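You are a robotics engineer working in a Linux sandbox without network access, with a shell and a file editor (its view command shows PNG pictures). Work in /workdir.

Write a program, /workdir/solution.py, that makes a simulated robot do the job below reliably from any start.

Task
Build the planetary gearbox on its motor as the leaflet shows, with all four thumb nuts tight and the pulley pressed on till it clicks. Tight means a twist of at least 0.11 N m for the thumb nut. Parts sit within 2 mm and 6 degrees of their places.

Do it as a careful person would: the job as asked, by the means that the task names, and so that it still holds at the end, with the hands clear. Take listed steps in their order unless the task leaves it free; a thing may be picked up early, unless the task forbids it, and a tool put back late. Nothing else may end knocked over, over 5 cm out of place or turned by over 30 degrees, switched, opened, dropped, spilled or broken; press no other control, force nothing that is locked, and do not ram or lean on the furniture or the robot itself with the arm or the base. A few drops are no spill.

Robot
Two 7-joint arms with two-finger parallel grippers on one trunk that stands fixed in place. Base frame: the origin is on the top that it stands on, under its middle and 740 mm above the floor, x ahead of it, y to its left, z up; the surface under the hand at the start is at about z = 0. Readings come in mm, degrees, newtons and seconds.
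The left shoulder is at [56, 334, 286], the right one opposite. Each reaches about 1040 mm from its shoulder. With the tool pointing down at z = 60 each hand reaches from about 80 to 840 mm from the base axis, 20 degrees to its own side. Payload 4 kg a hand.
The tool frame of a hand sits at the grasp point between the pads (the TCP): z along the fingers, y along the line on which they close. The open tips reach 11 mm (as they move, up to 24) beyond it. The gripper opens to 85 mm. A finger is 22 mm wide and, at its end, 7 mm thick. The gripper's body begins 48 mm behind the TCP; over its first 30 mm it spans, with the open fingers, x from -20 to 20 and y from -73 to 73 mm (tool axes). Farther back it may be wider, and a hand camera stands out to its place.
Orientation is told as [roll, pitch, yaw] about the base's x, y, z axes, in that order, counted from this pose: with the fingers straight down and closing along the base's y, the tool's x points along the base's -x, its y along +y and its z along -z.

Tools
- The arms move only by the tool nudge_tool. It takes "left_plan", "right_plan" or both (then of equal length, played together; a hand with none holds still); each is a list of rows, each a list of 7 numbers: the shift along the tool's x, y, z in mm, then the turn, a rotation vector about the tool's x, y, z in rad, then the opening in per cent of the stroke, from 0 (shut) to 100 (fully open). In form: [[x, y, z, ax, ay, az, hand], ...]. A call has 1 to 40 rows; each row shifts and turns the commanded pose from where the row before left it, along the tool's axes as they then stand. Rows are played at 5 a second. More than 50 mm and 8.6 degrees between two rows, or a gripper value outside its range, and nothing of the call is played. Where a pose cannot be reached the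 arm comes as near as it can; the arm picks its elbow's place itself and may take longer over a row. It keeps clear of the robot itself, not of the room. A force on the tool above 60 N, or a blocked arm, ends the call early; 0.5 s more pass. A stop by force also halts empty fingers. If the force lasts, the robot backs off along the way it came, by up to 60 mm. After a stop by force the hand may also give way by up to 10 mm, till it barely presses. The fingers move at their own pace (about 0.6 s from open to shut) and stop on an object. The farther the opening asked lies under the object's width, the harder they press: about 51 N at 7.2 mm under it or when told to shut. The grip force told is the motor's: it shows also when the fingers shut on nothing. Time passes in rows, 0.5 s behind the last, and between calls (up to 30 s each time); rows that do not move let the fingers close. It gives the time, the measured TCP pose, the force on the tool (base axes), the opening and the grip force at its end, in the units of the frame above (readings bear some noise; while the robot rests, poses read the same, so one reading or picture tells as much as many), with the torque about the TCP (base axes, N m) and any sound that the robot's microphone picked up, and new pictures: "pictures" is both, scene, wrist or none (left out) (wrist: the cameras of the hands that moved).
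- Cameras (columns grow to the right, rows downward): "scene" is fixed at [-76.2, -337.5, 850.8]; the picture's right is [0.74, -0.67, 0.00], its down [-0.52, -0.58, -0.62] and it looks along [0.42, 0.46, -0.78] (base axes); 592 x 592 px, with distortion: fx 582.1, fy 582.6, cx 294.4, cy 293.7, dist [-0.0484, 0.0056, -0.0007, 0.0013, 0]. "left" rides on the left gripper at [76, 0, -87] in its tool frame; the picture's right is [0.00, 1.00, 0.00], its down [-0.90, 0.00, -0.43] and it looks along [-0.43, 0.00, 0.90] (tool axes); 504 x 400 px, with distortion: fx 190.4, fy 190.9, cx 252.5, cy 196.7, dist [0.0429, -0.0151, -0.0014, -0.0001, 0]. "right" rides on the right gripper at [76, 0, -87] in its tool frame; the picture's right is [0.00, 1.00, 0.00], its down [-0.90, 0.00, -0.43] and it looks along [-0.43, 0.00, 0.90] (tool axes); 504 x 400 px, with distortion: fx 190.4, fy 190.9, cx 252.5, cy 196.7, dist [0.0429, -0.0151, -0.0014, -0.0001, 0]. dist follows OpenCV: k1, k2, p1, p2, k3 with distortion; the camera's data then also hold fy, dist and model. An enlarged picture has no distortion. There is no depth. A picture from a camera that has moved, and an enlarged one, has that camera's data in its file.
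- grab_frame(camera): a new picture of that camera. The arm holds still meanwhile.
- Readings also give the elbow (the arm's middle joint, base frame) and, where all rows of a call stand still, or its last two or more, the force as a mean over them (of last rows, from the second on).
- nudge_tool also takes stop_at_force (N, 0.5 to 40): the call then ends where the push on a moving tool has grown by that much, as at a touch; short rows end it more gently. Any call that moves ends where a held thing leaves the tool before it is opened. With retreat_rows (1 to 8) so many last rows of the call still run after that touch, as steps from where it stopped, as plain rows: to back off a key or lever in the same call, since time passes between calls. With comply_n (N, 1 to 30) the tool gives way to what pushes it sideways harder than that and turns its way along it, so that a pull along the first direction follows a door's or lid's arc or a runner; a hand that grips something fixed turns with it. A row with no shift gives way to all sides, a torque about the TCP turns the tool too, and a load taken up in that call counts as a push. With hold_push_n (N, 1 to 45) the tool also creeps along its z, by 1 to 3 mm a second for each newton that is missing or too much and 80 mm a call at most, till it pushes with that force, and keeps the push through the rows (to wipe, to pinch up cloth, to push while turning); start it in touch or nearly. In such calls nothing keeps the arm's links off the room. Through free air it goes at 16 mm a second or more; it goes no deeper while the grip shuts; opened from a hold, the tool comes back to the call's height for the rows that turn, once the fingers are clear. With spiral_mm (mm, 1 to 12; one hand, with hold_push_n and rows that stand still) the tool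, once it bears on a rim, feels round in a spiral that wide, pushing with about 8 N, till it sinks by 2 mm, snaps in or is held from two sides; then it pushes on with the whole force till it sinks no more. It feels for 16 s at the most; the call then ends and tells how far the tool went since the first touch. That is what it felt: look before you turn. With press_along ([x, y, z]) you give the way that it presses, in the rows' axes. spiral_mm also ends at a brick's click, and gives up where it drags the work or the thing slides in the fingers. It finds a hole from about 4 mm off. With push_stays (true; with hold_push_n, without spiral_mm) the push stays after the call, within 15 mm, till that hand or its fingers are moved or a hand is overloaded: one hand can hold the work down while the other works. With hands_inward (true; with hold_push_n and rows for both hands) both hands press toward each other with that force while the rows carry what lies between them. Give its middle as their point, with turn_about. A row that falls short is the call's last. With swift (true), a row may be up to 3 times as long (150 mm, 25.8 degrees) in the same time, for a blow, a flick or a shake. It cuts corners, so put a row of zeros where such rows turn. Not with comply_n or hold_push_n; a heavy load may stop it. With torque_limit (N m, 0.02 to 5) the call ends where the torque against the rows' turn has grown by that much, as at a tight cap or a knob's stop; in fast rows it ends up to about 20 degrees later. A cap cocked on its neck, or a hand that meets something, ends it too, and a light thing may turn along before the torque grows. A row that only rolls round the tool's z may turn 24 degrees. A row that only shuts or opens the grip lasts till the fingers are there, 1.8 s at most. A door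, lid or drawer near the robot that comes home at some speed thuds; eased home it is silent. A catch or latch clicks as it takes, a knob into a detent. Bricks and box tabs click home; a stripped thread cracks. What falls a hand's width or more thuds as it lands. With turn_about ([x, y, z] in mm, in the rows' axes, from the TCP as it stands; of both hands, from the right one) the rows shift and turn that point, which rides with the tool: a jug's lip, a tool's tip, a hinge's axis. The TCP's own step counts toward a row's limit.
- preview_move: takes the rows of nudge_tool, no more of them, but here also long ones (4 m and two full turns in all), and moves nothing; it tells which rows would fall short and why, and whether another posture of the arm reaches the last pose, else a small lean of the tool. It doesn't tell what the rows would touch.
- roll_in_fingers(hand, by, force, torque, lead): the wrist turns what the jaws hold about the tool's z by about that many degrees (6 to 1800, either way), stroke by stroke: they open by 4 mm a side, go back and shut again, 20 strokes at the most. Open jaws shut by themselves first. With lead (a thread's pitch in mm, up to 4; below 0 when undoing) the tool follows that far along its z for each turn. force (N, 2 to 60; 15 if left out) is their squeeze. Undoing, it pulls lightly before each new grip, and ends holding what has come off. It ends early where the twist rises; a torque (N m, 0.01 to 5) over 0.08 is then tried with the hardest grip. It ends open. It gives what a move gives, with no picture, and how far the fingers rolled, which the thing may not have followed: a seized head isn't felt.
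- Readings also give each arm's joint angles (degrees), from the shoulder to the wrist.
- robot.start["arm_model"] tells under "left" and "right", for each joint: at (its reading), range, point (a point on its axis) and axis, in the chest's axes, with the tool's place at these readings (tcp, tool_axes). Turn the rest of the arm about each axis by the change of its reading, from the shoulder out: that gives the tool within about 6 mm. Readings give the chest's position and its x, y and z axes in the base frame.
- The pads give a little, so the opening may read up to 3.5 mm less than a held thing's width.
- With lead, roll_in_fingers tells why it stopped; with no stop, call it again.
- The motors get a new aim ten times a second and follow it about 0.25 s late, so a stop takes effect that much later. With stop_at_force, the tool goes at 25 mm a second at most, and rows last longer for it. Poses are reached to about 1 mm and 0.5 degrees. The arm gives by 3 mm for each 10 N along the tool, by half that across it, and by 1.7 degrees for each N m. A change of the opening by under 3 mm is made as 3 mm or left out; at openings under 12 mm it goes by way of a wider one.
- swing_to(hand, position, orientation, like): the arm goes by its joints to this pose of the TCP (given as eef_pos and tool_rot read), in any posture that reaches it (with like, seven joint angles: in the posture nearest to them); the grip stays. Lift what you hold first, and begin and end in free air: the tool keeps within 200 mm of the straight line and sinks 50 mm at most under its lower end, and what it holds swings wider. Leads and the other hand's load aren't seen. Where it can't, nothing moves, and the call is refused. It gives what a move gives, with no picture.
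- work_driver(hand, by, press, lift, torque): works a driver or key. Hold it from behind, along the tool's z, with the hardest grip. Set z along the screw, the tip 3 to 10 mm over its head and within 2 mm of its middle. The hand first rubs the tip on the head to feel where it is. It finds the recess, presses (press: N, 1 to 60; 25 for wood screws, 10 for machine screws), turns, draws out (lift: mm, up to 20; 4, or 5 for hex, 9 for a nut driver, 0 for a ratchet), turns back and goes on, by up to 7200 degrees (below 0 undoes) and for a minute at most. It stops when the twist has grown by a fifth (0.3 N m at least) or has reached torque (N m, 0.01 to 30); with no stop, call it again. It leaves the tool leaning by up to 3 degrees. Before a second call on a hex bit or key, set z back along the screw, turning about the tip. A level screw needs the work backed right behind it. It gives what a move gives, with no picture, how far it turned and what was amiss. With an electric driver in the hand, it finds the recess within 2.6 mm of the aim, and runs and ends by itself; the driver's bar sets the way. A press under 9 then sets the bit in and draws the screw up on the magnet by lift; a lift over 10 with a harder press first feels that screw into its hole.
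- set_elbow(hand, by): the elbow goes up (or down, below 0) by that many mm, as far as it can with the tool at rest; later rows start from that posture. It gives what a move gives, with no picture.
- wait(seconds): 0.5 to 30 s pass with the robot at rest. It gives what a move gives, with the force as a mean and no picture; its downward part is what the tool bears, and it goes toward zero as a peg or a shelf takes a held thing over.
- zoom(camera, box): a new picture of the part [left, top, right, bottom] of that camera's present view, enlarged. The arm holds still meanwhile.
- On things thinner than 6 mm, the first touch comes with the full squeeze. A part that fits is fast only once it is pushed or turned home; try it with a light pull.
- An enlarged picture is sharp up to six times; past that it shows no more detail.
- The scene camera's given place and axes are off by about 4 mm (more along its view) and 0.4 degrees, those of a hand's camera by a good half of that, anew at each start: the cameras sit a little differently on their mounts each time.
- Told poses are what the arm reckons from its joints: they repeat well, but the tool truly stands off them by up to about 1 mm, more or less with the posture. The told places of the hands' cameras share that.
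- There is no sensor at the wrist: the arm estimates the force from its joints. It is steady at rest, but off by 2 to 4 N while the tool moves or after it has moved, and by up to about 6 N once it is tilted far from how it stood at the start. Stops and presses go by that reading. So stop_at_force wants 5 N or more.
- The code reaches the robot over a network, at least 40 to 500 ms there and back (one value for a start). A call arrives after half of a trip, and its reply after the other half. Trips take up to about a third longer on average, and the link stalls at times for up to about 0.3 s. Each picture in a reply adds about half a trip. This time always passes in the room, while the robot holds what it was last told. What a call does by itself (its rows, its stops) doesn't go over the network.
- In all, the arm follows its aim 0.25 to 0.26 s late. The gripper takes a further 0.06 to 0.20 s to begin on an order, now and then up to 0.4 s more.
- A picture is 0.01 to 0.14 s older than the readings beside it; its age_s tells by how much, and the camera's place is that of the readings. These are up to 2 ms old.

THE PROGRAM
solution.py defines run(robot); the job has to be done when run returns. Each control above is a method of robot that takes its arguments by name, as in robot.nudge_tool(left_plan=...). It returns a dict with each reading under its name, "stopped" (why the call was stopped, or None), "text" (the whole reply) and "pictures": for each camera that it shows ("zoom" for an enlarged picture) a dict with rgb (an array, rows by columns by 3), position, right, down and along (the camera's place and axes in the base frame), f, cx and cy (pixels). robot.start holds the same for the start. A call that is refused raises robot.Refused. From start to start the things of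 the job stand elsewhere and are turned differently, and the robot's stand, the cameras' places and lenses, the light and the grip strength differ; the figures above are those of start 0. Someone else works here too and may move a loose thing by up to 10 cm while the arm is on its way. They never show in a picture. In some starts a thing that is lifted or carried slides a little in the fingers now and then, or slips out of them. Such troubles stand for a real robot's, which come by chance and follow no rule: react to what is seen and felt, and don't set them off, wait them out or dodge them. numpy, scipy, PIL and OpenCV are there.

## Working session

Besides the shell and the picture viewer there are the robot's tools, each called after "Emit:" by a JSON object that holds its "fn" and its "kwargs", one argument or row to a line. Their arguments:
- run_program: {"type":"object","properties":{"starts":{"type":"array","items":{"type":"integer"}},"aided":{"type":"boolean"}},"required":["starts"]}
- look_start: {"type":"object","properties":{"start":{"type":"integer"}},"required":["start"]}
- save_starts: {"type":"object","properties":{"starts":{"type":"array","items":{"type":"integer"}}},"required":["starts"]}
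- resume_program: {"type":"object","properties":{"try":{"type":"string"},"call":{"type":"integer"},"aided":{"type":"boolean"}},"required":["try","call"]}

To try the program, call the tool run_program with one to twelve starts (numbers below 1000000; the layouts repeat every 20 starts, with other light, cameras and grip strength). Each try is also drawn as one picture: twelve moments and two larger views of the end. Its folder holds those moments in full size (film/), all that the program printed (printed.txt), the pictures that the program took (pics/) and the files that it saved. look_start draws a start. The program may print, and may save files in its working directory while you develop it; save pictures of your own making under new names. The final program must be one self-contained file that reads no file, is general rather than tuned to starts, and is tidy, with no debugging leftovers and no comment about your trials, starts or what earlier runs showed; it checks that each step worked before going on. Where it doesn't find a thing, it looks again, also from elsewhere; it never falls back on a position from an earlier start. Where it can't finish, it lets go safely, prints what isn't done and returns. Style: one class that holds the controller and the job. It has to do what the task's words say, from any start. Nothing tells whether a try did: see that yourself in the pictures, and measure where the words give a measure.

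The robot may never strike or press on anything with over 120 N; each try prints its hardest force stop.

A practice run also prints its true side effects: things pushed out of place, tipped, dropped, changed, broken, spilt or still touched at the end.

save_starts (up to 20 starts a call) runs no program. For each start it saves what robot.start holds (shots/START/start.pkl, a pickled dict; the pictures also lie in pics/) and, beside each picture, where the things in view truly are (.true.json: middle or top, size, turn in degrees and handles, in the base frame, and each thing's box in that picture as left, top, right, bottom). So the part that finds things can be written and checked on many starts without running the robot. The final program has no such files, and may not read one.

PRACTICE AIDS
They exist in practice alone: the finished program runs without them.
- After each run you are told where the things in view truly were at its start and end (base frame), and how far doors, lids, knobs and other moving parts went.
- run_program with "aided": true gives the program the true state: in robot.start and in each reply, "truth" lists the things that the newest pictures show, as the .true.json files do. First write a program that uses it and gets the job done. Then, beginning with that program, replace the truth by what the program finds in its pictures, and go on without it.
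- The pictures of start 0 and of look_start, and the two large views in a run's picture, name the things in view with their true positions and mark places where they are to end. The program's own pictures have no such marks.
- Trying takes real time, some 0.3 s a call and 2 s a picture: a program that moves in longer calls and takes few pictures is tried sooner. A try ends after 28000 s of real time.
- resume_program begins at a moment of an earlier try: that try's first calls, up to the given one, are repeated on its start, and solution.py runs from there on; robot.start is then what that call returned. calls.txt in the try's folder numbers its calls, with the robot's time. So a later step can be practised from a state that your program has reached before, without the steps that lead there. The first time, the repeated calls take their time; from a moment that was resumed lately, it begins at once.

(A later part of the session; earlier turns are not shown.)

```bash
cd /workdir/dev && cat src/3_look.py
```

```text
    # ------------------------------------------------------------------ looking

    @staticmethod
    def camera_pose(picture):
        axes = np.c_[picture["right"], picture["down"], picture["along"]]
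        return Record(R=Rotation.from_matrix(axes).as_matrix(), t=np.array(picture["position"], float))

    def zoom(self, hand, box):
        picture = self.robot.zoom(camera=hand, box=[int(round(side)) for side in box])["pictures"]["zoom"]
        camera, told = self.camera[hand], self.camera_pose(picture)
        view = self.make_view(picture["rgb"], told.R, told.t, picture["f"], (picture["cx"], picture["cy"]))
        camera.looks += 1
        camera.t = camera.t + (self.within(self.tool(hand), told).t - camera.t) / camera.looks
        view.fingers = self.fingers(hand)
        view.told, view.tool = told, Record(R=told.R @ camera.R.T, t=told.t - told.R @ camera.R.T @ camera.t)
        return self.mount(view, camera.error)

    @staticmethod
    def mount(view, error):
        """Corrects a view for how its camera sits off the told place."""
        view.t = view.told.t + view.told.R @ error[:3]
        view.R = view.told.R @ Rotation.from_rotvec(error[3:]).as_matrix()
        return view

    def look(self, hand, point, radius):
        """An enlarged picture of what lies within a radius of a point."""
        camera = self.onto(self.tool(hand), self.camera[hand])
        half = camera.f * radius / max(50, (point - camera.t) @ camera.R[:, 2])
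        half = np.clip(half, 33, 195) * np.array([504 / 396, 1])
        middle = np.clip(self.project(camera, point), half, camera.size - half)
        return self.zoom(hand, [*(middle - half), *(middle + half)])

    def assembly(self, hand):
        motor = self.motor_for.get(hand, self.motor)
        return [motor] + [self.onto(motor, part) for part in self.built]

    def survey(self, hand, x, y):
        """A plan of one side of the table from high up, or None; also maps where nothing tall stands."""
        if not self.travel(hand, Record(R=self.pointing(0), t=np.array([x, y * SIDE[hand], 380.0]))):
            return None
        views = [self.zoom(hand, box) for box in
                 ([248, 0, 456, 163], [52, 0, 260, 163], [248, 135, 416, 267], [92, 135, 260, 267])]
        plan = self.from_above(views, self.aim[hand].t[:2] - [350, 450], self.aim[hand].t[:2] + [280, 450], 1)
        pixels = self.project(plan, np.stack(np.meshgrid(MAP_X, MAP_Y, 0, indexing="ij"), -1)[:, :, 0])
        self.open_map |= cv2.remap(plan.open.astype(np.uint8), pixels.astype(np.float32), None, cv2.INTER_NEAREST) > 0
        free = self.open_map | (MAP_X < 170)[:, None]
        self.room = MAP_CELL * (ndimage.distance_transform_edt(free) - ndimage.distance_transform_edt(~free))
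        return plan

    def take_stock(self):
        """Surveys the table with both hands for the parts, and sets the motor's frame, its x away from the robot."""
        hands, found = sorted(SIDE, key=lambda hand: SIDE[hand] * self.tool(hand).t[1]), []
        for hand in hands:
            self.rise(hand, 390)
        for hand in hands:
            self.park(hand)
        for x, y in OUTLOOKS:
            for plan in filter(None, (self.survey(hand, x, y) for hand in hands)):
                found += self.detect(plan)
            self.loose = []
            for thing in sorted(found, key=lambda fit: KINDS[fit.kind].least - fit.merit):
                if all(np.linalg.norm((thing.t - other.t)[:2]) > 15 for other in self.loose):
                    self.loose.append(thing)
            if not any(map(self.missing, KINDS)):
                break
        motors = [thing for thing in self.loose if thing.kind == "motor"]
        if not motors:
            raise RuntimeError("the motor is nowhere to be seen")
        self.motor = Record(kind="motor", R=turn("z", wrap(yaw_of(motors[0].R), 180)), t=motors[0].t)
        self.loose = [thing for thing in self.loose if thing.kind != "motor"]
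        self.fixed = [Record(kind="stand", R=np.eye(3), t=thing.t * [1, 1, 0])
                      for thing in self.loose if thing.kind == "bearing"]

    def missing(self, name):
        return sum(thing.kind == name for thing in self.loose + self.built) < KINDS[name].count

    def calibrate(self, hand):
        """Looks at the motor from several sides and solves for its place and the camera's mount."""
        outward = np.degrees(np.arctan2(self.motor.t[1] - 330 * SIDE[hand], self.motor.t[0] - 60))
        motor, views = Record(kind="motor", R=self.motor.R, t=self.motor.t), []
        for side, height in ((-130, CRUISE), (-45, 145), (45, CRUISE), (130, 145)):
            pose = Record(R=self.pointing(outward + side), t=np.r_[motor.t[:2] - polar(12, outward + side), height])
            if self.travel(hand, pose) and (height == CRUISE or self.move(hand, pose)):
                view = self.look(hand, motor.t + 55 * UP, 58)
                view.motor = self.refine([view], self.search([view], [motor], reach=15), rise=3)
                views.append(view)
        views = [view for view in views if view.motor.score > .25]
        if len(views) < 3:
            raise RuntimeError("the motor cannot be made out from nearby")
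        motor.t = np.mean([view.motor.t for view in views], 0) * [1, 1, 0]
        solved, sigma = np.zeros(10), np.array([20, 20, .3, .1, 3, 3, 3, .005, .005, .005])
        for i, reach in enumerate((3, 3, 8, 6, 4, 3, 3, 2, 2)):
            rows = []
            for view in views:
                points, offsets, weights, slopes = self.match_edges(view, view.motor if i < 2 else motor, (), reach)
                if i < 2:
                    here = self.within(view.motor, Record(R=np.eye(3), t=points)).t @ motor.R.T + motor.t
                    offsets, points = offsets + ((points - here) * slopes).sum(1), here
                rows.append(np.c_[slopes, np.cross(points - motor.t, slopes)[:, 2], -slopes @ view.told.R,
                                  -np.cross(points - view.t, slopes) @ view.told.R, offsets, weights])
            rows = np.concatenate(rows)
            step = self.solve(rows[:, :10], rows[:, 10], rows[:, 11], 99 if i < 2 else reach, solved, sigma)
            solved += step
            motor.t, motor.R = motor.t + step[:3], turn("z", np.degrees(step[3])) @ motor.R
            for view in views:
                before = Record(R=view.R, t=view.t)
                self.mount(view, solved[4:])
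                view.motor = self.onto(view, self.within(before, view.motor))
        self.camera[hand].error, self.motor_for[hand] = solved[4:], motor
        return views

    def viewpoints(self, hand, point):
        """Poses of the tool, all round a point, from which its camera has a slanting view of it."""
        heading = np.degrees(np.arctan2(point[1] - 330 * SIDE[hand], point[0] - 60))
        hand_points, blocks, poses = self.hand_points(85, 85), self.surroundings(hand), []
        for side in range(0, 360, 30):
            for turned in (0, -60, 60, -120, 120):
                eye, R = point[:2] + polar(120 - point[2] / 2, heading + side), self.pointing(heading + turned)
                pose = Record(R=R, t=np.r_[eye - (R @ self.camera[hand].t)[:2], max(150, point[2] + 90)])
                camera = self.onto(pose, self.camera[hand])
                across, down = (self.project(camera, point) - camera.centre) / camera.f
                if abs(across) < .9 and -.75 < down < (.05 if abs(across) < .6 else .6) \
                        and self.cost(hand, pose, hand_points, blocks) < 4 \
                        and (point[2] > 50 or not self.hides(self.motor, point[None], camera.t)[0]):
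                    poses.append(pose)
                    break
        return poses

    def circle(self, point, radius):
        """Pictures of a point from up to three sides, by the hand that can see it best."""
        poses = {hand: self.viewpoints(hand, point) for hand in SIDE}
        hand = max(SIDE, key=lambda hand: len(poses[hand]) + 2.5 * (hand == self.working))
        poses = [poses[hand][i] for i in sorted({len(poses[hand]) * k // 3 for k in range(3)}) if poses[hand]]
        return [self.look(hand, point, radius) for pose in poses if self.travel(hand, pose) and self.move(hand, pose)]

    def colour_share(self, views, thing):
        """How much of the thing's picture has the thing's colour."""
        shares = []
        for view in views:
            tones = self.tones(cv2.blur(view.rgb, (3, 3))[self.silhouette(view, thing)]) - self.table_tone(view.rgb)
            shares.append(self.tinted(tones, thing.kind).sum() / max(1, len(tones)))
        return np.mean(shares)

    def examine(self, name, point, reach):
        """Looks from several sides for a part that may lie any way up near a point, on the table or the gearbox."""
        views = self.circle(point, KINDS[name].radius + reach + 10)
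        if len(views) < 2:
            return None
        others, lifts = self.assembly(self.working), np.arange(50, 108, 2) if point[2] > 50 else np.arange(0, 13, 2)
        for view in views:
            for other in others:
                for pixel in np.rint(self.edges(view, other, others)[1]).astype(int).tolist():
                    cv2.circle(view.tensor, pixel, 2, (0, 0, 0), -1)
        part = self.tumble(views, name, point * [1, 1, 0], others, reach, lifts, 15)
        part.merit = part.score * self.colour_share(views, part)
        self.note("examine", name, point, "found", self.middle(part), tilt_of(part.R), yaw_of(part.R), part.score, part.merit, [view.n for view in views])
        if part.score < .25 or part.merit < .08:
            return None
        if tilt_of(part.R) < 6:
            part.R = turn("z", yaw_of(part.R))
        return part

    def hiding_places(self, name):
        """Points where a missing part may be, each with the reach to search round it; the likeliest first."""
        spot, gearbox = self.lost_at, (self.motor.t + 80 * UP, 34)
        if spot is not None:
            if np.linalg.norm((spot - self.motor.t)[:2]) < 70 and spot[2] > 50:
                yield gearbox
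            known = self.loose + self.assembly(self.working)[1:]
            view = self.look(self.working, spot * [1, 1, 0], 130)
            for point in self.traces(self.from_above([view], spot[:2] - 170, spot[:2] + 170, .6), name, known):
                yield point, 12
        for x, y in OUTLOOKS:
            for plan in filter(None, (self.survey(hand, x, y) for hand in SIDE)):
                for point in self.traces(plan, name, self.loose + self.assembly(self.working)[1:]):
                    yield point, 15
            if (x, y) == OUTLOOKS[0]:
                for angle in range(0, 360, 90):
                    yield self.motor.t + self.motor.R @ np.r_[polar(45, angle), 10], 30
                yield gearbox

    def hunt(self, name):
        """Searches till a missing part is found or no place is left."""
        searched = []
        if self.working:
            self.rise(self.working, step=10)
            self.grip(self.working, 85)
        for point, reach in self.hiding_places(name):
            if reach > 15 or sum(np.linalg.norm(point - other) < 8 for other in searched) < 2:
                searched.append(point)
                part = self.examine(name, point, reach)
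                if part and all(np.linalg.norm(self.middle(part) - self.middle(other)) > 12
                                for other in self.loose + self.assembly(self.working) if other.kind == name):
                    self.loose.append(part)
                    break
        self.lost_at = None

    def forget(self, part):
        """Strikes a part off the list, as it is no longer where it was."""
        self.loose, self.lost_at = [thing for thing in self.loose if thing is not part], self.middle(part)

    def check(self, hand, part, reach):
        """Takes a close look at a loose part; tells whether it lies about where and as it was thought to."""
        kind = KINDS[part.kind]
        view = self.look(hand, self.middle(part), kind.radius + reach + 12)
        fit = self.locate(view, part, self.assembly(hand), reach, rise=.1, lean=.01 if tilt_of(part.R) < 1 else 2)
        tint = self.colour_share([view], fit)
        self.note("check", part.kind, fit.t, yaw_of(fit.R), fit.score, tint)
        if fit.score < (.36 if tilt_of(part.R) < 1 and part.t[2] < 20 else .22) or tint < .1:
            return False
        spin = wrap(yaw_of(part.R.T @ fit.R), kind.period or 360) - yaw_of(part.R.T @ fit.R)
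        part.R, part.t = fit.R @ turn("z", spin), fit.t
        return True

    def check_hold(self, hand):
        """Measures how the part sits in the fingers; tells whether it is still there."""
        view = self.look(hand, self.middle(self.onto(self.tool(hand), self.held)), max(KINDS[self.held.kind].radius + 14, 40))
        tool = view.tool
        part = self.onto(tool, self.held)
        fit = self.refine([view], self.search([view], [part], reach=4), shift=2, rise=.2, lean=.5, spin=5)
        free = self.refine([view], fit, shift=5, rise=5, lean=5, spin=5)
        self.note("hold", part.kind, "moved", (fit.t - part.t) @ tool.R, "tilt", tilt_of(fit.R), "spin", yaw_of(fit.R @ part.R.T), fit.score,
                  "| free", (free.t - part.t) @ tool.R, tilt_of(free.R), free.score)
        fit = self.within(tool, fit)
        self.held.R, self.held.t = fit.R, fit.t * [1, 0, 1]
        return fit.score > .2

    def view_gearbox(self, hand):
        """A picture of the gearbox, and the motor as it shows there."""
        motor, *built = self.assembly(hand)
        view = self.look(hand, motor.t + 75 * UP, 52)
        return view, self.refine([view], motor, built, shift=.5, rise=.1, spin=.3, reaches=(4, 3, 2))

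    def inspect(self, hand, goal):
        """Where a part that should sit at a goal truly is, in the motor's frame; it may be stuck higher up."""
        (view, motor), kind = self.view_gearbox(hand), KINDS[goal.kind]
        others, fits = self.assembly(hand), []
        for height in np.arange(goal.t[2], GRIPS[goal.kind].entry + 4, 6):
            part = self.raised(self.onto(motor, goal), height - goal.t[2])
            found = self.search([view], self.spun(part) if kind.period < 90 else [part], others, 3)
            ray = found.t + kind.face[1] * UP - view.t
            found.t = found.t + ray * ((part.t - found.t)[:2] @ ray[:2]) / (ray[:2] @ ray[:2] + 20)
            fits.append(self.within(motor, self.refine([view], found, others, shift=.5, rise=2, lean=1.5)))
        self.note("   fits", [(round(float(fit.t[2]), 1), round(float(fit.score), 2)) for fit in fits])
        return max(fits, key=lambda fit: fit.score)

    def measure(self, part):
        """Measures afresh the place and turn of a part that is built in, and returns the picture."""
        hand = self.working
        view, motor = self.view_gearbox(hand)
        others = [motor] + [self.onto(motor, other) for other in self.built if other is not part]
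        fit = self.within(motor, self.refine([view], self.onto(motor, part), others, shift=.7, rise=.05, spin=4))
        self.note("measure", part.kind, fit.t, yaw_of(fit.R), fit.score)
        if fit.score > .3:
            part.R, part.t = fit.R, fit.t
        return view, motor

    def tooth_phase(self, ring):
        """The direction of one of the ring gear's teeth, from the stripes that they make."""
        (view, motor), angles = self.measure(ring), np.arange(0, 360, 1.0)
        circle = (np.c_[polar(24.8, angles), np.full(360, 16.5)] + ring.t) @ motor.R.T + motor.t
        pixels = self.project(view, circle).astype(np.float32)
        shade = cv2.remap(self.tones(view.rgb)[..., 2], pixels[None, :, 0], pixels[None, :, 1], cv2.INTER_LINEAR)[0]
        stripes = np.clip(shade - ndimage.uniform_filter1d(shade, 11, mode="wrap"), -.2, .2)
        wave = (stripes * np.exp(33j * np.radians(angles))).mean()
        self.note("ring teeth", np.degrees(np.angle(wave)) / 33, abs(wave))
        return np.degrees(np.angle(wave)) / 33
```

```bash
cd /workdir/dev && cat src/2_vision.py; cat mk.py debug.py ed.py sum.sh
```

```text
    # ------------------------------------------------------------------ shapes in pictures

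    @staticmethod
    def make_model(bodies):
        """A shape's edge points and walls, blocks that bound it, and voxels that tell what it hides."""
        corners = np.concatenate([outline for _, outlines in bodies for outline in outlines])
        low = corners.min(0) - 1
        voxels = np.zeros(np.ceil(2 * (corners.max(0) + 1 - low)).astype(int)[::-1], np.uint8)
        levels = low[2] + np.arange(len(voxels)) / 2
        points, tangents, walls, blocks = [], [], [], []
        for cut, outlines in bodies:
            for lower, upper in zip(outlines, outlines[1:]):
                bottom, top = lower[0, 2], upper[0, 2]
                for k in np.flatnonzero((levels > bottom - .01) & (levels < top + .01)):
                    section = lower + (upper - lower) * (levels[k] - bottom) / (top - bottom) - low
                    cv2.fillPoly(voxels[k], [np.rint(32 * section[:, :2]).astype(np.int32)], int(not cut), shift=4)
                if top - bottom > 2 and not cut:
                    walls.append((lower, upper))
            if not cut:
                flat = np.concatenate(outlines)[:, :2]
                middle = (flat.min(0) + flat.max(0)) / 2
                reach = np.linalg.norm(flat - middle, axis=1).max()
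                blocks.append([*middle, *np.ptp(flat, axis=0) / 2, reach, outlines[-1][0, 2]])
            for outline in outlines:
                for start, step in zip(outline, np.roll(outline, -1, 0) - outline):
                    n = max(1, round(np.linalg.norm(step)))
                    points += [start + step * (i + .5) / n for i in range(n)]
                    tangents += [step / np.linalg.norm(step)] * n
        return Record(points=np.array(points), tangents=np.array(tangents), walls=walls, blocks=blocks,
                      low=low, solid=ndimage.binary_erosion(voxels))

    def hides(self, thing, points, eye):
        """Which of the points the thing hides from the eye."""
        model = self.models[thing.kind]
        points, eye = (points - thing.t) @ thing.R, (eye - thing.t) @ thing.R
        rays = (eye - points) / np.linalg.norm(eye - points, axis=1, keepdims=True)
        steps = np.r_[np.arange(.6, 8, .6), np.arange(8, 90, 1.5)]
        cells = np.rint(2 * (points[:, None] + rays[:, None] * steps[:, None] - model.low)).astype(int)
        cells = np.clip(cells, 0, np.array(model.solid.shape[::-1]) - 1)
        return model.solid[cells[..., 2], cells[..., 1], cells[..., 0]].any(1)

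    def edges(self, view, thing, others=()):
        """The thing's edges and silhouettes that show in a view: points, their pixels and normals."""
        model, eye = self.models[thing.kind], (view.t - thing.t) @ thing.R
        points, tangents = [model.points], [model.tangents]
        for lower, upper in model.walls:
            facing = (np.cross(np.roll(lower, -1, 0) - lower, upper - lower) * (eye - lower)).sum(1) > 0
            for i in np.flatnonzero(facing != np.roll(facing, 1)):
                length = np.linalg.norm(upper[i] - lower[i])
                along, steps = (upper[i] - lower[i]) / length, np.arange(.7, length - .5)
                points.append(lower[i] + along * steps[:, None])
                tangents.append(np.tile(along, (len(steps), 1)))
        points, tangents = np.concatenate(points) @ thing.R.T + thing.t, np.concatenate(tangents) @ thing.R.T
        for screen in (thing, *view.fingers, *others):
            shown = ~self.hides(screen, points, view.t)
            points, tangents = points[shown], tangents[shown]
        pixels = self.project(view, points)
        along = self.project(view, points + .01 * tangents) - pixels
        return points, pixels, along[:, ::-1] * [1, -1] / (np.linalg.norm(along, axis=1, keepdims=True) + 1e-12)

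    @staticmethod
    def project(view, points):
        seen = (points - view.t) @ view.R
        return view.centre + view.f * seen[..., :2] / np.maximum(seen[..., 2:], 1e-3)

    @staticmethod
    def on_level(view, pixel, height):
        ray = view.R @ np.r_[(np.asarray(pixel) - view.centre) / view.f, 1]
        return view.t + ray * (height - view.t[2]) / ray[2]

    @staticmethod
    def make_view(rgb, R, t, f, centre):
        """A pinhole picture with the products of its colour gradients."""
        smooth = cv2.GaussianBlur(np.log(rgb.astype(np.float32) + 25), (0, 0), 1.0)
        dx, dy = cv2.Sobel(smooth, -1, 1, 0, scale=1 / 8), cv2.Sobel(smooth, -1, 0, 1, scale=1 / 8)
        tensor = np.dstack([(dx * dx).sum(2), (dy * dy).sum(2), (dx * dy).sum(2)])
        return Record(rgb=rgb, R=R, t=t, f=f, centre=np.array(centre, float), tensor=tensor, fingers=[])

    def match_edges(self, view, thing, others, reach):
        """For each edge point: how many pixels off the picture's edge lies, how sure that is,
        and by how many pixels the point moves per mm."""
        points, pixels, n = self.edges(view, thing, others)
        if len(points) < 10:
            return np.zeros((1, 3)), np.zeros(1), np.zeros(1), np.zeros((1, 3))
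        steps = np.arange(-reach - 1, reach + 1.01, .5)
        spots = (pixels[:, None] + n[:, None] * steps[:, None]).astype(np.float32)
        xx, yy, xy = np.moveaxis(cv2.remap(view.tensor, spots[..., 0], spots[..., 1], cv2.INTER_LINEAR), 2, 0)
        across = xx * n[:, :1] ** 2 + yy * n[:, 1:] ** 2 + 2 * xy * n[:, :1] * n[:, 1:]
        edge = np.sqrt(np.maximum(2 * across - xx - yy, 0))
        inner = edge[:, 2:-2]
        peak = (inner >= edge[:, 1:-3]) & (inner > edge[:, 3:-1]) & (inner > edge[:, :-4]) & (inner > edge[:, 4:])
        merit = peak * inner / (inner + .03) * np.exp(-.5 * (steps[2:-2] / (.7 * reach)) ** 2)
        best, rows = merit.argmax(1) + 2, np.arange(len(merit))
        before, top, after = (edge[rows, best + k] for k in (-2, 0, 2))
        offsets = steps[best] + np.clip((before - after) / np.minimum(2 * (before - 2 * top + after), -1e-9), -.5, .5)
        weights = (merit.max(1) > 0) * top ** 2 / (top ** 2 + .02 ** 2)
        seen = (points - view.t) @ view.R
        slopes = np.c_[n, -(n * seen[:, :2]).sum(1) / seen[:, 2]] * view.f / seen[:, 2:] @ view.R.T
        return points, offsets, weights, slopes

    @staticmethod
    def solve(jacobian, offsets, weights, reach, so_far, sigma):
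        """One robust least-squares step for unknowns that are expected within sigma of zero."""
        step = np.zeros(len(sigma))
        for _ in range(4):
            trust = weights / (1 + (3 * (offsets - jacobian @ step) / reach) ** 2) / 4
            step = np.linalg.solve(jacobian.T @ (jacobian * trust[:, None]) + np.diag(sigma ** -2.0),
                                   jacobian.T @ (trust * offsets) - so_far / sigma ** 2)
        return step

    def refine(self, views, thing, others=(), shift=5, rise=.3, lean=.01, spin=10, reaches=(6, 4, 3, 2, 2)):
        """The thing, moved till its edges lie on the pictures'; score is the share of them that do."""
        fit, moved = Record(kind=thing.kind, R=thing.R, t=thing.t), np.zeros(6)
        sigma = np.r_[shift, shift, rise, np.radians([lean, lean, spin if KINDS[thing.kind].period else .01])]
        for reach in reaches:
            matches = [self.match_edges(view, fit, others, reach) for view in views]
            points, offsets, weights, slopes = map(np.concatenate, zip(*matches))
            jacobian = np.c_[slopes, np.cross(points - fit.t, slopes) @ fit.R]
            step = self.solve(jacobian, offsets, weights, reach, moved, sigma)
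            moved += step
            fit.t, fit.R = fit.t + step[:3], fit.R @ Rotation.from_rotvec(step[3:]).as_matrix()
            fit.score = np.mean(weights * (abs(offsets - jacobian @ step) < 1.2))
        fit.support = len(points) * (fit.score - .15)
        return fit

    def search(self, views, trials, others=(), reach=10, lifts=(0,)):
        """Of some trial poses the one that suits the pictures best, shifted within reach and by one of the lifts."""
        scale = views[0].f / np.linalg.norm(trials[0].t - views[0].t)
        shrink, fields = 2 if scale > 2.5 else 1, []
        for view in views:
            xx, yy, xy = np.moveaxis(cv2.GaussianBlur(view.tensor, (0, 0), shrink / 2), 2, 0)
            fields.append((np.dstack([xx - yy, 2 * xy]) / (xx + yy + .015 ** 2)[..., None])[::shrink, ::shrink])
        steps = np.linspace(-reach, reach, 2 * int(reach * scale / shrink) + 3)
        shifts, best = np.stack(np.meshgrid(steps, steps, lifts), -1).reshape(len(steps), -1, 3), (-np.inf, None)
        for trial in trials:
            votes = np.zeros(shifts.shape[:2])
            for view, field in zip(views, fields):
                points, pixels, n = self.edges(view, trial, others)
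                if len(points) < 10 or np.ptp(pixels, axis=0).max() > 1000:
                    continue
                moves = (self.project(view, points.mean(0) + shifts) - self.project(view, points.mean(0))) / shrink
                cells, pad = np.rint(pixels / shrink).astype(int), min(int(abs(moves).max()) + 2, 300)
                low, size = cells.min(0), np.ptp(cells, axis=0) + 1
                pattern = np.zeros((size[1], size[0], 2), np.float32)
                np.add.at(pattern, tuple((cells - low).T[::-1]), np.c_[n[:, 0] ** 2 - n[:, 1] ** 2, 2 * n.prod(1)])
                window = cv2.warpAffine(field, np.c_[np.eye(2), pad - low], tuple(map(int, size + 2 * pad)))
                votes += cv2.remap(cv2.matchTemplate(window, pattern, cv2.TM_CCORR) / len(points),
                                   (moves + pad).astype(np.float32), None, cv2.INTER_LINEAR)
            if votes.max() > best[0]:
                best = votes.max(), Record(kind=trial.kind, R=trial.R, t=trial.t + shifts.reshape(-1, 3)[votes.argmax()])
        return best[1]

    @staticmethod
    def spun(thing):
        """A thing at all its different turns about its axis."""
        period = KINDS[thing.kind].period
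        return [Record(kind=thing.kind, R=thing.R @ turn("z", spin), t=thing.t)
                for spin in (np.arange(0, period, min(period / 6, 8)) if period else (0,))]

    def locate(self, view, thing, others=(), reach=10, **freedom):
        """Finds a thing near where it is thought to be, whatever its turn."""
        found = self.search([view], self.spun(thing), others, reach)
        return self.refine([view], found, others, reaches=(4, 3, 2, 2), **freedom)

    def tumble(self, views, name, spot, others, reach, lifts, step):
        """The best fit of a part that may lie any way up near a spot."""
        period, fits = KINDS[name].period, []
        for tilt in range(0, 91 if name in ("ring", "bearing") else 181, step):
            trials = [self.resting(name, turn("ZYZ", [heading, tilt, period / 2 * (period != 90)]), spot)
                      for heading in (range(0, 360, 15) if tilt % 180 else np.arange(0, period or 1, 8))]
            found = self.search(views, self.spun(self.search(views, trials, (), reach, lifts)), others, 2)
            fits.append(self.refine(views, found, others, rise=3 if len(lifts) > 1 else 1, lean=8))
        return max(fits, key=lambda fit: fit.support)

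    # ------------------------------------------------------------------ finding the parts

    @staticmethod
    def tones(rgb):
        red, green, blue = np.moveaxis(np.log(rgb.astype(np.float32) + 8), -1, 0)
        return np.stack([red - green, green - blue, (red + green + blue) / 3], -1)

    def table_tone(self, rgb):
        """The commonest warm tone of a picture, which is the wood's."""
        tones = self.tones(cv2.blur(rgb, (5, 5))[::4, ::4]).reshape(-1, 3)
        tones = tones[tones[:, 2] > 3.6]
        counts, reds, yellows = np.histogram2d(tones[:, 0], tones[:, 1], 50, [(-.1, .4), (-.1, .65)])
        warmth = np.clip((reds[:-1, None] + yellows[:-1]) / .3, .05, 1) ** 2
        i, j = np.unravel_index((ndimage.gaussian_filter(counts, 1.5) * warmth).argmax(), counts.shape)
        near = (abs(tones[:, :2] - [reds[i], yellows[j]]) < .06).all(1)
        return np.median(tones[near], 0) if near.any() else np.zeros(3)

    def from_above(self, views, low, high, scale):
        """Pictures taken from one place, redrawn as one plan of the table between two corners."""
        eye = views[0].t
        x, y = np.meshgrid(np.arange(low[0], high[0], scale), np.arange(high[1], low[1], -scale))
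        rgb, tones, seen = np.zeros(x.shape + (3,), np.uint8), np.zeros(x.shape + (3,), np.float32), x != x
        for view in views:
            pixels = self.project(view, np.dstack([x, y, 0 * x])).astype(np.float32)
            inside = ((pixels > 1) & (pixels < np.array(view.rgb.shape[1::-1]) - 2)).all(2)
            rgb[inside] = cv2.remap(view.rgb, pixels[..., 0], pixels[..., 1], cv2.INTER_LINEAR)[inside]
            tones[inside] = self.tones(rgb[inside]) - self.table_tone(view.rgb)
            seen |= inside
        centre = (eye[0] - low[0]) / scale, (high[1] - eye[1]) / scale
        plan = self.make_view(rgb, np.diag([1.0, -1, -1]), eye, eye[2] / scale, centre)
        tones = cv2.GaussianBlur(tones, (0, 0), 1)

        table = seen & (abs(tones) < [.09, .14, .9]).all(2)
        sums = cv2.resize(np.dstack([tones * table[..., None], table]), None, fx=scale / 8, fy=scale / 8,
                          interpolation=cv2.INTER_AREA)
        sums = cv2.resize(cv2.GaussianBlur(sums, (0, 0), 3), x.shape[::-1])
        plan.tones = tones - sums[..., :3] / (sums[..., 3:] + .01)

        table = seen & (abs(plan.tones) < [.07, .1, .7]).all(2)
        pieces, _ = ndimage.label(cv2.morphologyEx(table.astype(np.uint8), cv2.MORPH_OPEN, disc(3 / scale)))
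        table = (pieces > 0) & (np.bincount(pieces.ravel()) * scale ** 2 > 1500)[pieces]
        deep = ndimage.distance_transform_edt(~table) * scale > 48
        plan.open = seen & (ndimage.distance_transform_edt(~deep) * scale > 48 if deep.any() else True)
        plan.scale, plan.fingers = scale, views[0].fingers
        return plan

    def silhouette(self, view, thing):
        pixels = np.rint(self.edges(view, thing)[1]).astype(np.int32)
        mask = np.zeros(view.rgb.shape[:2], np.uint8)
        return cv2.fillConvexPoly(mask, cv2.convexHull(pixels), 1) > 0 if len(pixels) > 2 else mask > 0

    @staticmethod
    def tinted(tones, name):
        boxes = np.array(KINDS[name].colours)
        return np.any([((tones > box[:, 0]) & (tones < box[:, 1])).all(-1) for box in boxes], 0)

    def sample(self, view, picture, thing, radius, height):
        """A picture's values on a circle round the thing's axis."""
        circle = np.c_[polar(radius, np.arange(0, 360, 15)), np.full(24, height)]
        pixels = self.project(view, circle @ thing.R.T + thing.t).astype(np.float32)
        return cv2.remap(picture, pixels[None, :, 0], pixels[None, :, 1], cv2.INTER_NEAREST)[0]

    def uncovered(self, plan, things):
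        free = plan.open.copy()
        for thing in things:
            free &= cv2.dilate(self.silhouette(plan, thing).astype(np.uint8), disc(2 / plan.scale)) == 0
        return free

    def patches(self, plan, name, tinted):
        """Places on the table where a part's colour gathers."""
        kind = KINDS[name]
        size = kind.radius / plan.scale
        share = cv2.GaussianBlur(tinted, (0, 0), .6 * size)
        peaks, count = ndimage.label((share == ndimage.maximum_filter(share, int(size))) & (share > .14))
        return [self.on_level(plan, (column, row), kind.rest + min(kind.height, 60) / 2) * [1, 1, 0]
                for row, column in ndimage.center_of_mass(peaks > 0, peaks, range(1, count + 1))]

    def fill(self, plan, thing, tinted):
        """How much of a thing's picture has its colour, and how much of a rim round that."""
        body = self.silhouette(plan, thing)
        inner, outer = (cv2.dilate(body.astype(np.uint8), disc(r / plan.scale)) > 0 for r in (2, 5))
        return [tinted[area].sum() / max(1, area.sum()) for area in (body, outer & ~inner)]

    def candidates(self, plan, name, free):
        """Upright fits of one kind of part to the patches of its colour, with a merit from shape and colour."""
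        kind, found = KINDS[name], []
        tinted = (free & self.tinted(plan.tones, name)).astype(np.float32)
        for place in self.patches(plan, name, tinted):
            thing = self.locate(plan, Record(kind=name, R=np.eye(3), t=place + kind.rest * UP), reach=.6 * kind.radius + 3)
            eye = np.subtract(*(np.median(self.sample(plan, plan.tones, thing, r, kind.face[1])[:, 2])
                                for r in (3, kind.face[0])))
            thing.merit = thing.score * self.sample(plan, tinted, thing, *kind.face).mean() \
                * (1 - self.fill(plan, thing, tinted)[1])
            if kind.eye[0] < eye < kind.eye[1] and thing.merit > kind.least:
                found.append(thing)
        return found

    def detect(self, plan):
        """The parts that stand upright in a plan of the table, large ones first."""
        found = []
        for names in (["cover", "carrier", "plate", "planet"], ["motor", "ring"], ["nut", "sun", "pulley", "bearing"]):
            free = self.uncovered(plan, plan.fingers + found)
            fits = [thing for name in names for thing in self.candidates(plan, name, free)]
            for thing in sorted(fits, key=lambda fit: -fit.merit):
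                if free[self.silhouette(plan, thing)].mean() > .5:
                    free &= self.uncovered(plan, [thing])
                    found.append(thing)
        return found

    def traces(self, plan, name, known):
        """The likeliest places in a plan of the table for a part that may have fallen over."""
        tinted = (self.uncovered(plan, plan.fingers + known) & self.tinted(plan.tones, name)).astype(np.float32)
        fits = [self.tumble([plan], name, place, (), .6 * KINDS[name].radius + 3, (0,), 45)
                for place in self.patches(plan, name, tinted)]
        for fit in fits:
            fit.merit = fit.score * np.subtract(*self.fill(plan, fit, tinted))
        self.note("traces", [(self.middle(fit)[:2].round(), round(float(fit.merit), 2)) for fit in fits])
        return [self.middle(fit) for fit in sorted(fits, key=lambda fit: -fit.merit)[:3] if fit.merit > .05]
"""mk.py final | debug [extra.py] [state.pkl]"""
import sys,glob,base64,zlib
s=''.join(open(f).read() for f in sorted(glob.glob('/workdir/dev/src/*.py')))
if sys.argv[1]!='final':
    s+=open('/workdir/dev/debug.py').read()
    for a in sys.argv[2:]:
        s+=f"\nSTATE={base64.b64encode(zlib.compress(open(a,'rb').read()))!r}\n" if a.endswith('.pkl') else open(a).read()
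compile(s,'solution.py','exec'); open('/workdir/solution.py','w').write(s); print(len(s.splitlines()),'lines')


# ---- development wrapper (not part of the final program)
import pickle, traceback, time, os, base64, zlib
np.set_printoptions(precision=2, suppress=True, linewidth=250)
TRUE={'sun gear':'sun','planet carrier':'carrier','ring gear':'ring','planet gear':'planet','output plate':'plate','gearbox cover':'cover','output bearing':'bearing','thumb nut':'nut','belt pulley':'pulley'}
class Spy:
    def __init__(s, robot, log):
        s.r=robot; s.log=log; s.n=0; s.truth=None; s.Refused=robot.Refused; s.start=robot.start
    def __getattr__(s, name):
        f=getattr(s.r,name)
        def call(**k):
            try: o=f(**k)
            except s.Refused as e:
                s.log.write(f'      REFUSED {name} {str(e)[:400]}\n'); raise
            s.n+=1
            if 'truth' in o and name=='zoom': s.truth=o['truth']
            h=k.get('hand') or k.get('camera') or ('left' if 'left_plan' in k else 'right')
            opts={a:b for a,b in k.items() if a not in('left_plan','right_plan','hand','camera','position','orientation','like','box')}
            if h+'_eef_pos' in o:
                s.log.write(f"      #{s.n} t{o['t']:.0f} {name[:5]} {h[0]} {o[h+'_eef_pos']} {o[h+'_tool_rot']} F{o[h+'_contact_force']} w{o[h+'_width']}/{o[h+'_grip_force']:.0f} J{np.round(o[h+'_joint angles']).astype(int).tolist()} {opts or ''} {o['stopped'] or ''} {o.get('heard') or ''}\n")
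            s.text.write(f'#{s.n} {name} {k}\n{o.get("text")}\n')
            s.log.flush()
            return o
        return call
class Debug(Gearbox):
    def __init__(s, robot):
        s.log=open('log.txt','w'); spy=Spy(robot,s.log); spy.text=open('text.txt','w'); s.pics=0; s.lastview=None
        if STATE:
            st=pickle.loads(zlib.decompress(base64.b64decode(STATE))); spy.n=st.pop('n')
            s.robot,s.reply=spy,robot.start
            s.models={name: s.make_model(b) for name,b in SHAPES.items()}
            s.lost_at=None; s.__dict__.update(st)
        else: super().__init__(spy)
    def note(s,*w):
        s.log.write(' '.join(f'{x:.2f}' if isinstance(x,(float,np.floating)) else str(x) for x in w)+'\n'); s.log.flush()
    def save(s,tag=''):
        st={k:v for k,v in s.__dict__.items() if k not in('robot','reply','models','log','lastview','view') and not callable(v)}; st['n']=s.robot.n
        pickle.dump(st,open(f'state_{s.robot.n}.pkl','wb')); s.note('== state',s.robot.n,tag)
    def zoom(s,hand,box):
        v=super().zoom(hand,box); s.pics+=1; v.n=s.robot.n; v.im=None; s.lastview=v
        pickle.dump(dict(rgb=v.rgb,R=v.R,t=v.t,f=v.f,centre=v.centre,told=v.told,tool=s.tool(hand),fingers=s.fingers(hand),held=s.held,truth=s.robot.truth,motor=s.motor_for.get(hand),built=s.built),open(f'v{v.n:03d}.pkl','wb'))
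        cv2.imwrite(f'v{v.n:03d}.jpg',v.rgb[:,:,::-1])
        return v
    def refine(s,views,thing,others=(),**k):
        fit=super().refine(views,thing,others,**k)
        for view in views: s.overlay(view,fit,others)
        return fit
    def overlay(s,view,fit,others):
        if hasattr(view,'n'):
            if view.im is None: view.im={}
            view.im[fit.kind]=s.edges(view,fit,others)[1]
            im=(255*(view.rgb[:,:,::-1]/255.)**.7).astype(np.uint8).copy()
            for px in view.im.values():
                for u in px: cv2.circle(im,tuple(np.rint(u).astype(int)),0,(255,255,0),-1)
            cv2.putText(im,f'{view.n} '+' '.join(view.im),(4,16),0,.5,(255,255,255),1)
            cv2.imwrite(f'v{view.n:03d}.jpg',im,[cv2.IMWRITE_JPEG_QUALITY,92])
    def true(s,kind,t):
        c=[x for x in s.robot.truth or [] if TRUE.get(x['name'])==kind]
        if c:
            x=min(c,key=lambda x:np.linalg.norm(np.array(x['centre'][:2])-t[:2])); s.note('      true',kind,x['centre'],'yaw',x['yaw'],'tilt',x['tilt'],x['foot_top_z'])
    def calibrate(s,hand):
        vs=super().calibrate(hand); e=s.camera[hand].error; m=s.motor_for[hand]
        s.note('cal',hand,e[:3],np.degrees(e[3:]),'motor',m.t,yaw_of(m.R),'res',[((f:=s.refine([v],m)).t-m.t).round(2).tolist()+[round(float(f.score),2)] for v in vs])
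    def take_stock(s):
        super().take_stock(); s.note('found',' '.join(f'{t.kind}{t.t[:2].round().astype(int).tolist()}{t.merit:.2f}' for t in s.loose))
    def examine(s,name,point,reach):
        o=super().examine(name,point,reach); s.true(name,point); return o
    def check(s,hand,part,reach):
        o=super().check(hand,part,reach); s.true(part.kind,part.t); return o
    def inspect(s,hand,goal,*a,**k):
        o=super().inspect(hand,goal,*a,**k); s.true(goal.kind,s.onto(s.motor_for[hand],goal).t); return o
    def check_hold(s,hand):
        o=super().check_hold(hand); T=s.tool(hand); p=s.onto(T,s.held)
        c=[x for x in s.robot.truth or [] if TRUE.get(x['name'])==p.kind]
        if c:
            x=min(c,key=lambda x:np.linalg.norm(np.array(x['centre'])-p.t)); s.note('      true in hand',(np.array(x['centre'])-p.t-p.R[:,2]*KINDS[p.kind].height/2)@T.R,'tilt',x['tilt'],'yaw',wrap(x['yaw']+90-yaw_of(p.R),KINDS[p.kind].period or 360),'w',s.reply[hand+'_width'])
        return o
    def add(s,name,*a,**k):
        s.save(name); return super().add(name,*a,**k)
STATE=None
def run(robot):
    g=Debug(robot)
    try: main(g)
    except Exception: g.note(traceback.format_exc()); print(traceback.format_exc().splitlines()[-1])
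    g.save('end')
def main(g): g.build()
def sub(f,a,b,n=1):
    s=open('/workdir/dev/'+(f if '/' in f else 'src/'+f)).read(); assert s.count(a)>=1,(f,a); assert n==0 or s.count(a)==n,(f,a,s.count(a)); open('/workdir/dev/'+(f if '/' in f else 'src/'+f),'w').write(s.replace(a,b))
def span(f,a,b,new):
    """replace from the start of a up to the start of b (None: the end)"""
    s=open('/workdir/dev/src/'+f).read(); i=s.index(a); j=s.index(b,i+1) if b else len(s); open('/workdir/dev/src/'+f,'w').write(s[:i]+new+s[j:])
#!/bin/bash
# short summary of a run's logs
for d in /workdir/runs/$1_start*; do echo -n "${d##*start}: "; grep -v '^      #' $d/log.txt | awk '
/== state/{printf " %s", substr($4,1,4) "@" $3} /^   lower/{printf " %.0f%s", $5, ($NF=="stopped"?"s":"")}
/^inspect/{s=substr($0,index($0,"[")+1); gsub(/\]/," ",s); split(s,a," "); printf "(%.1f/%.2f)", a[3], a[6]}
/^plan/{printf ($0 ~ /direct=False/ ? "T" : "")} /^LOST/{printf " LOST"} /^   roll/{printf " r%d", $2} /^tight False/{printf " NOTTIGHT"} /Error/{printf " %s", $0}
END{print ""}'; done
```

```bash
cd /workdir && ls; ls dev; ls tries 2>/dev/null | tail -30
```

```text
dev
pics
runs
shots
solution.py
start0
base.py
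cal13l.npy
cal13r.npy
debug.py
dims.py
ed.py
fit0.py
geo.py
lib.py
m.png
mk.py
mont.py
src
src_020
sum.sh
t1.py
t10.py
t11.py
t12.py
t13.py
t14.py
t15.py
t16.py
t2.py
t3.py
t4.py
t5.py
t6.py
t7.py
t8.py
t9.py
x1.py
x2.py
x3.py
x4.py
x5.py
```

```bash
cd /workdir/dev && ./sum.sh 020; ls ../runs | tail -12; ls ../runs/026*| grep -v '^v' | head -20; grep -v '^      #' ../runs/026*/log.txt | head -30; cat x5.py
```

```text
0:  sun@38 56(0.3/0.72) carr@60T 50s(0.5/0.73) ring@100 50(0.6/0.64) plan@124T 56(1.7/0.65) plan@164 56(1.1/0.70) plan@188T 56(-0.2/0.59) plat@229 73(0.3/0.77) cove@251 67(-0.7/0.67) bear@273 101 100 100(21.3/0.59)(1.5/0.71) nut@312T 94 r920 r900 r322 r2(1.2/0.73) nut@358 95 r930 r900 r322 r41 r90 r2(1.1/0.78) nut@394 95 r950 r900 r295 r90 r47 r1(0.9/0.75) nut@431 95 r940 r900 r321 r2(1.2/0.75) pull@459 105s 105s 93(1.3/0.76)(0.3/0.72) end@494
10:  sun@38 56(2.2/0.70) carr@60T 50(-0.4/0.74) ring@100 50(0.0/0.64) plan@125 56(1.7/0.71) plan@148 67s 67s 58(0.9/0.69) plan@186 67s 67s 67s(0.8/0.67) plat@214 73(-0.0/0.79) cove@236 67(-0.7/0.75) bear@258 100 101 100(19.0/0.72)(0.9/0.76) nut@296 95 r890 r900 r380 r1(0.3/0.72) nut@324T 95 r940 r900 r297 r34 r1(1.0/0.73) nut@374T 95 r970 r900 r297 r90 r2(0.9/0.81) nut@423 95 r990 r900 r270 r2(1.1/0.79) pull@451 93(2.1/0.64)(0.7/0.70) end@483
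2:  sun@38 56(0.2/0.68) carr@61 50(-0.3/0.76) ring@83 50(0.4/0.67) plan@107 56(0.5/0.68) plan@130 71s 71s 70s(17.7/0.54) 74s LOST(3.8/0.63) LOST(-0.8/0.72) plan@194T 56(0.3/0.66) plat@234 73(0.3/0.83) cove@256 67(-0.5/0.76) bear@278 100 100(21.4/0.66)(-0.7/0.73) nut@317 95s r930 r900 r322 r11 r90 r90 r90 NOTTIGHT(0.6/0.75) nut@358T 95s r940 r900 r295 r90 r90 r90 r2(0.9/0.74) nut@415 95s r940 r900 r322 r2(0.8/0.73) nut@444 95s r930 r900 r322 r63 r90 r58 r63 NOTTIGHT(0.9/0.74) pull@484 93(1.2/0.76)(0.2/0.73) end@515
3:  sun@38T 56(0.9/0.69) carr@77 50(-0.3/0.68) ring@100T 50(0.2/0.63) plan@141 56(1.1/0.67) plan@164 LOST 56(0.0/0.64) plan@201 73s 73s 74s(-2.5/0.38)     raise RuntimeError(f"the {goal.kind} cannot be taken") RuntimeError: the planet cannot be taken end@415
4:  sun@38TT 56(0.4/0.73) carr@85 50(0.4/0.75) ring@108T 53s(0.6/0.64) plan@150 LOST 56(0.7/0.75) plan@188 56(0.2/0.73) plan@211T 56(0.1/0.74) plat@252 73(-0.1/0.85) cove@274 67(-0.7/0.79) bear@296 100 99(19.2/0.85)(-0.4/0.91) nut@331 95 r900 r900 r476 r1(0.9/0.78) nut@359 LOST 95 r910 r900 r322 r2(1.1/0.80) nut@401 95s r960 r900 r303 r60 r2(1.1/0.77) nut@433 95 r940 r900 r321 r11 r1(1.2/0.82) pull@465 93(1.8/0.72)(0.3/0.80) end@497
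6:  sun@38 LOST(-1.4/0.24)     raise RuntimeError(f"no {name} is to be seen") RuntimeError: no sun is to be seen end@87
7:  sun@38 56(0.6/0.64) carr@60 50(0.1/0.73) ring@82T 50(0.2/0.66) plan@123 56(1.0/0.69) plan@146 56(-0.9/0.64) plan@170 56(0.6/0.62) plat@193 73(-0.0/0.74) cove@215T 67(-0.6/0.76) bear@255 101 101 100(18.4/0.74)(0.3/0.80) nut@293 95 r940 r900 r322 r2(1.1/0.68) nut@321 95s r950 r900 r296 r2(0.8/0.69) nut@349 95 r940 r900 r328 r90 r2(1.0/0.61) nut@382 95 r930 r890 r329 r17 r2(1.4/0.74) pull@414 104s 105s 93(1.5/0.82)(0.4/0.84) end@451
9:  sun@48 56(0.0/0.67) carr@71 51s(-0.3/0.74) ring@93T LOST 50(-0.1/0.64) plan@133 56(1.2/0.68) plan@156 71s 72s 71s(8.0/0.66) 71s 72s 71s(16.2/0.59) 76s 73s 72s(0.4/0.58) plan@235 56(0.7/0.66) plat@258 73(-0.2/0.76) cove@280 67s(-1.4/0.76) bear@302 99(19.1/0.57)(-0.7/0.75) nut@336 95s r1010 r900 r245 r2(1.1/0.75) nut@364 95s r920 r900 r322 r2(0.9/0.72) nut@392 95s r940 r900 r322 r90 r2(1.1/0.74) nut@425 95s r970 r890 r296 r2(0.7/0.76) pull@453 104s 106s 92(2.2/0.69)(0.7/0.76) end@489
020_start4
020_start6
020_start7
020_start9
021_start7
022_start7
023_start12
023_start15
023_start7
024_start9
025_start9
026_start2
calls.txt
film
film.png
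log.txt
pics
printed.txt
solution.py
state_385.pkl
text.txt
plan nut [ 359.45 -246.18   -0.01] namespace(hand='right', turned=np.int64(15), tilt=0, offset=0, direct=True, cost=np.float64(0.5000000066145843))
check nut [ 358.62 -246.2    -0.01] 0.00 0.76 0.97
      true nut [357.0, -247.0, 7.0] yaw -92.00 tilt 0 [0.0, 13.0]
check nut [ 358.02 -246.94    0.02] 0.00 0.72 0.93
      true nut [357.0, -247.0, 7.0] yaw -92.00 tilt 0 [0.0, 13.0]
take nut off [0.39 0.38 0.11]
grip 19.50 22.70
hold nut moved [-0.1  -0.07 -0.03] tilt 0.05 spin -0.00 0.78 | free [-0.03 -0.02 -0.2 ] 0.35 0.78
      true in hand [-0.11 -0.35 -0.9 ] tilt 0 yaw -2.00 w 19.50
seat cost 0.03 heading 52.62
hold nut moved [-0.08 -0.07 -0.02] tilt 0.09 spin -0.00 0.74 | free [-0.15  0.06 -0.09] 0.91 0.75
      true in hand [-0.47  0.46 -0.08] tilt 0 yaw -1.90 w 19.50
   line [ 0.13 -0.15 -0.7 ] [-0.13  0.    0.18]
   lower (0, 0, 0) 95.10 [2.3, -1.4, -0.2] stopped
   roll 930.00 6 None [345.7  35.  120. ] None
   roll 900.00 6 None [344.4  34.5 117.5] None
   roll 322.00 4 the twist at the wrist rose to the torque asked for [344.9  35.1 115.8] None
T open [0.56, 0.35, 0.07] [1.9, -2.7, -0.1] [(-55.0, 96.0)]
T shut 19.50 38.80 [0.36, 0.51, 0.11] [4.0, -1.5, 1.3] [(-55.0, 96.0)]
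T 0 -130.00 [0.54, 0.6, 0.18] [3.7, -2.9, 1.0] 19.50 [(-55.0, 96.0)] None
T 1 -133.00 [0.3, 0.55, 0.07] [2.4, 0.0, -1.3] 19.20 [(-55.0, 96.0)] None
T 2 -136.00 [0.37, 0.52, 0.04] [2.6, -1.4, 0.0] 19.20 [(-56.0, 96.0)] None
T 3 -138.80 [0.53, 0.53, 0.02] [2.1, -1.9, 1.4] 19.20 [(-57.0, 96.0)] None
T 4 -142.00 [0.35, 0.46, 0.15] [4.6, -1.3, -0.3] 19.50 [(-60.0, 96.0)] None
T 5 -144.90 [0.08, 0.39, 0.0] [4.1, -0.5, 0.1] 19.50 [(-62.0, 96.0)] None
T 6 -148.00 [0.31, 0.4, 0.16] [4.6, -2.2, 2.4] 19.50 [(-64.0, 96.0)] None
T 7 -150.80 [0.55, 0.13, 0.17] [2.3, -3.3, 1.4] 19.50 [(-64.0, 96.0)] None
T 8 -153.90 [0.14, 0.35, 0.22] [1.8, -0.6, 1.9] 19.50 [(-65.0, 96.0)] None
T after [0.18, 0.41, -0.07] [(-65.0, 96.0)]
T roll 15 0.20 60.00 None None [(-69.0, 96.0)]
def main(g):
    goal=Record(kind='nut',R=np.eye(3),t=np.r_[STUDS[0],90])
    plan=g.fetch(goal); hand=plan.hand; place=g.bring(plan,goal); g.insert(hand,place); R=g.aim[hand].R
    def yaw():
        g.look(hand,place.t,30); c=[x for x in g.robot.truth if x['name']=='thumb nut' and x['centre'][2]>80]
        return [(x['yaw'],x['centre'][2]) for x in c]
    for _ in range(3):
        if g.roll(hand,1800,.13)[1]: break
    pose=g.grip_pose(place,yaw_of(R@DOWN)+180)
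    for rep in range(2):
        g.rise(hand,150); g.swing(hand,g.raised(pose,32)); g.opening[hand]=28; g.move(hand,pose,step=5,stop_at_force=10)
        g.note('T open',g.reply[hand+'_wrist_torque'],g.reply[hand+'_contact_force'],yaw())
        w=g.grip(hand,0); g.note('T shut',w,g.reply[hand+'_grip_force'],g.reply[hand+'_wrist_torque'],g.reply[hand+'_contact_force'],yaw())
        for i in range(9):
            a=g.aim[hand]; g.move(hand,Record(R=turn('z',-3)@a.R,t=a.t)); T=g.reply[hand+'_wrist_torque']
            g.note('T',i,g.reply[hand+'_tool_rot'][2],T,g.reply[hand+'_contact_force'],g.reply[hand+'_width'],yaw(),g.reply.get('heard'))
            if abs(T[2])>.25: break
        g.grip(hand,28); g.note('T after',g.reply[hand+'_wrist_torque'],yaw())
        if rep==0:
            g.move(hand,pose)
            for force,torque in ((15,.2),(50,.2),(50,.15)):
                g.reply=g.robot.roll_in_fingers(hand=hand,by=60,force=force,torque=torque,lead=.8); g.aim[hand]=g.tool(hand); g.opening[hand]=g.reply[hand+'_width']
                g.note('T roll',force,torque,g.reply['fingers rolled'],g.reply['stopped'],g.reply.get('heard'),yaw())
                g.move(hand,pose)
```

```bash
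cd /workdir/dev && grep -v '^      #' ../runs/026*/log.txt | tail -n +31 | cut -c1-170; grep -i -E 'force|blocked' ../runs/026*/log.txt | grep '^      #' | grep -v -E "stop_at_force|'force'" | cut -c1-250 | head; grep -h -i -o -E '(a force|force of|exceed)[^.]{0,80}' ../runs/020_start2/text.txt | sort | uniq -c | sort -rn | head -5; grep -h '^      #' ../runs/020_start*/log.txt | sed 's/.*J\[[^]]*\]//' | sed 's/{.*}//' | cut -c1-110 | sed 's/[0-9.]\+/N/g' | sort | uniq -c | sort -rn | head -14
```

```text
T roll 50 0.20 1.00 the twist at the wrist rose to the torque asked for None [(-70.0, 96.0)]
T roll 50 0.15 1.00 the twist at the wrist rose to the torque asked for None [(-71.0, 96.0)]
T open [-0.04, 0.37, -0.03] [1.3, 0.2, -0.5] [(-71.0, 96.0)]
T shut 19.20 38.80 [0.14, 0.49, 0.02] [1.5, -1.3, 1.2] [(-71.0, 96.0)]
T 0 -130.10 [0.0, 0.5, 0.28] [2.7, -0.4, 0.0] 19.20 [(-71.0, 96.0)] None
T after [0.02, 0.55, 0.05] [(-71.0, 96.0)]
== state 385 end
   2482    
     56   the twist at the wrist rose to the torque asked for 
     22   stopped in row N (left hand): the force on the tool changed by as much as was asked; the commanded pose now 
     13   stopped in row N (right hand): the force on the tool changed by as much as was asked; the commanded pose now
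      6    snap
      5   stopped in row N (left hand): the held thing left the tool; the commanded pose is now the measured one 
      5   stopped in row N (left hand): the force on the tool changed by as much as was asked; the commanded pose now
      1   stopped in row N (right hand): the held thing left the tool; the commanded pose is now the measured one 
      1   stopped in row N (right hand): the force on the tool changed by as much as was asked; the commanded pose no
      1   stopped in row N (left hand): the force on the tool passed its limit at N N (the readings are from after th
      1   stopped (right hand): the held thing left the tool; the commanded pose is now the measured one thud
      1   stopped (left hand): the arm was blocked; the commanded pose is now the measured one 
```

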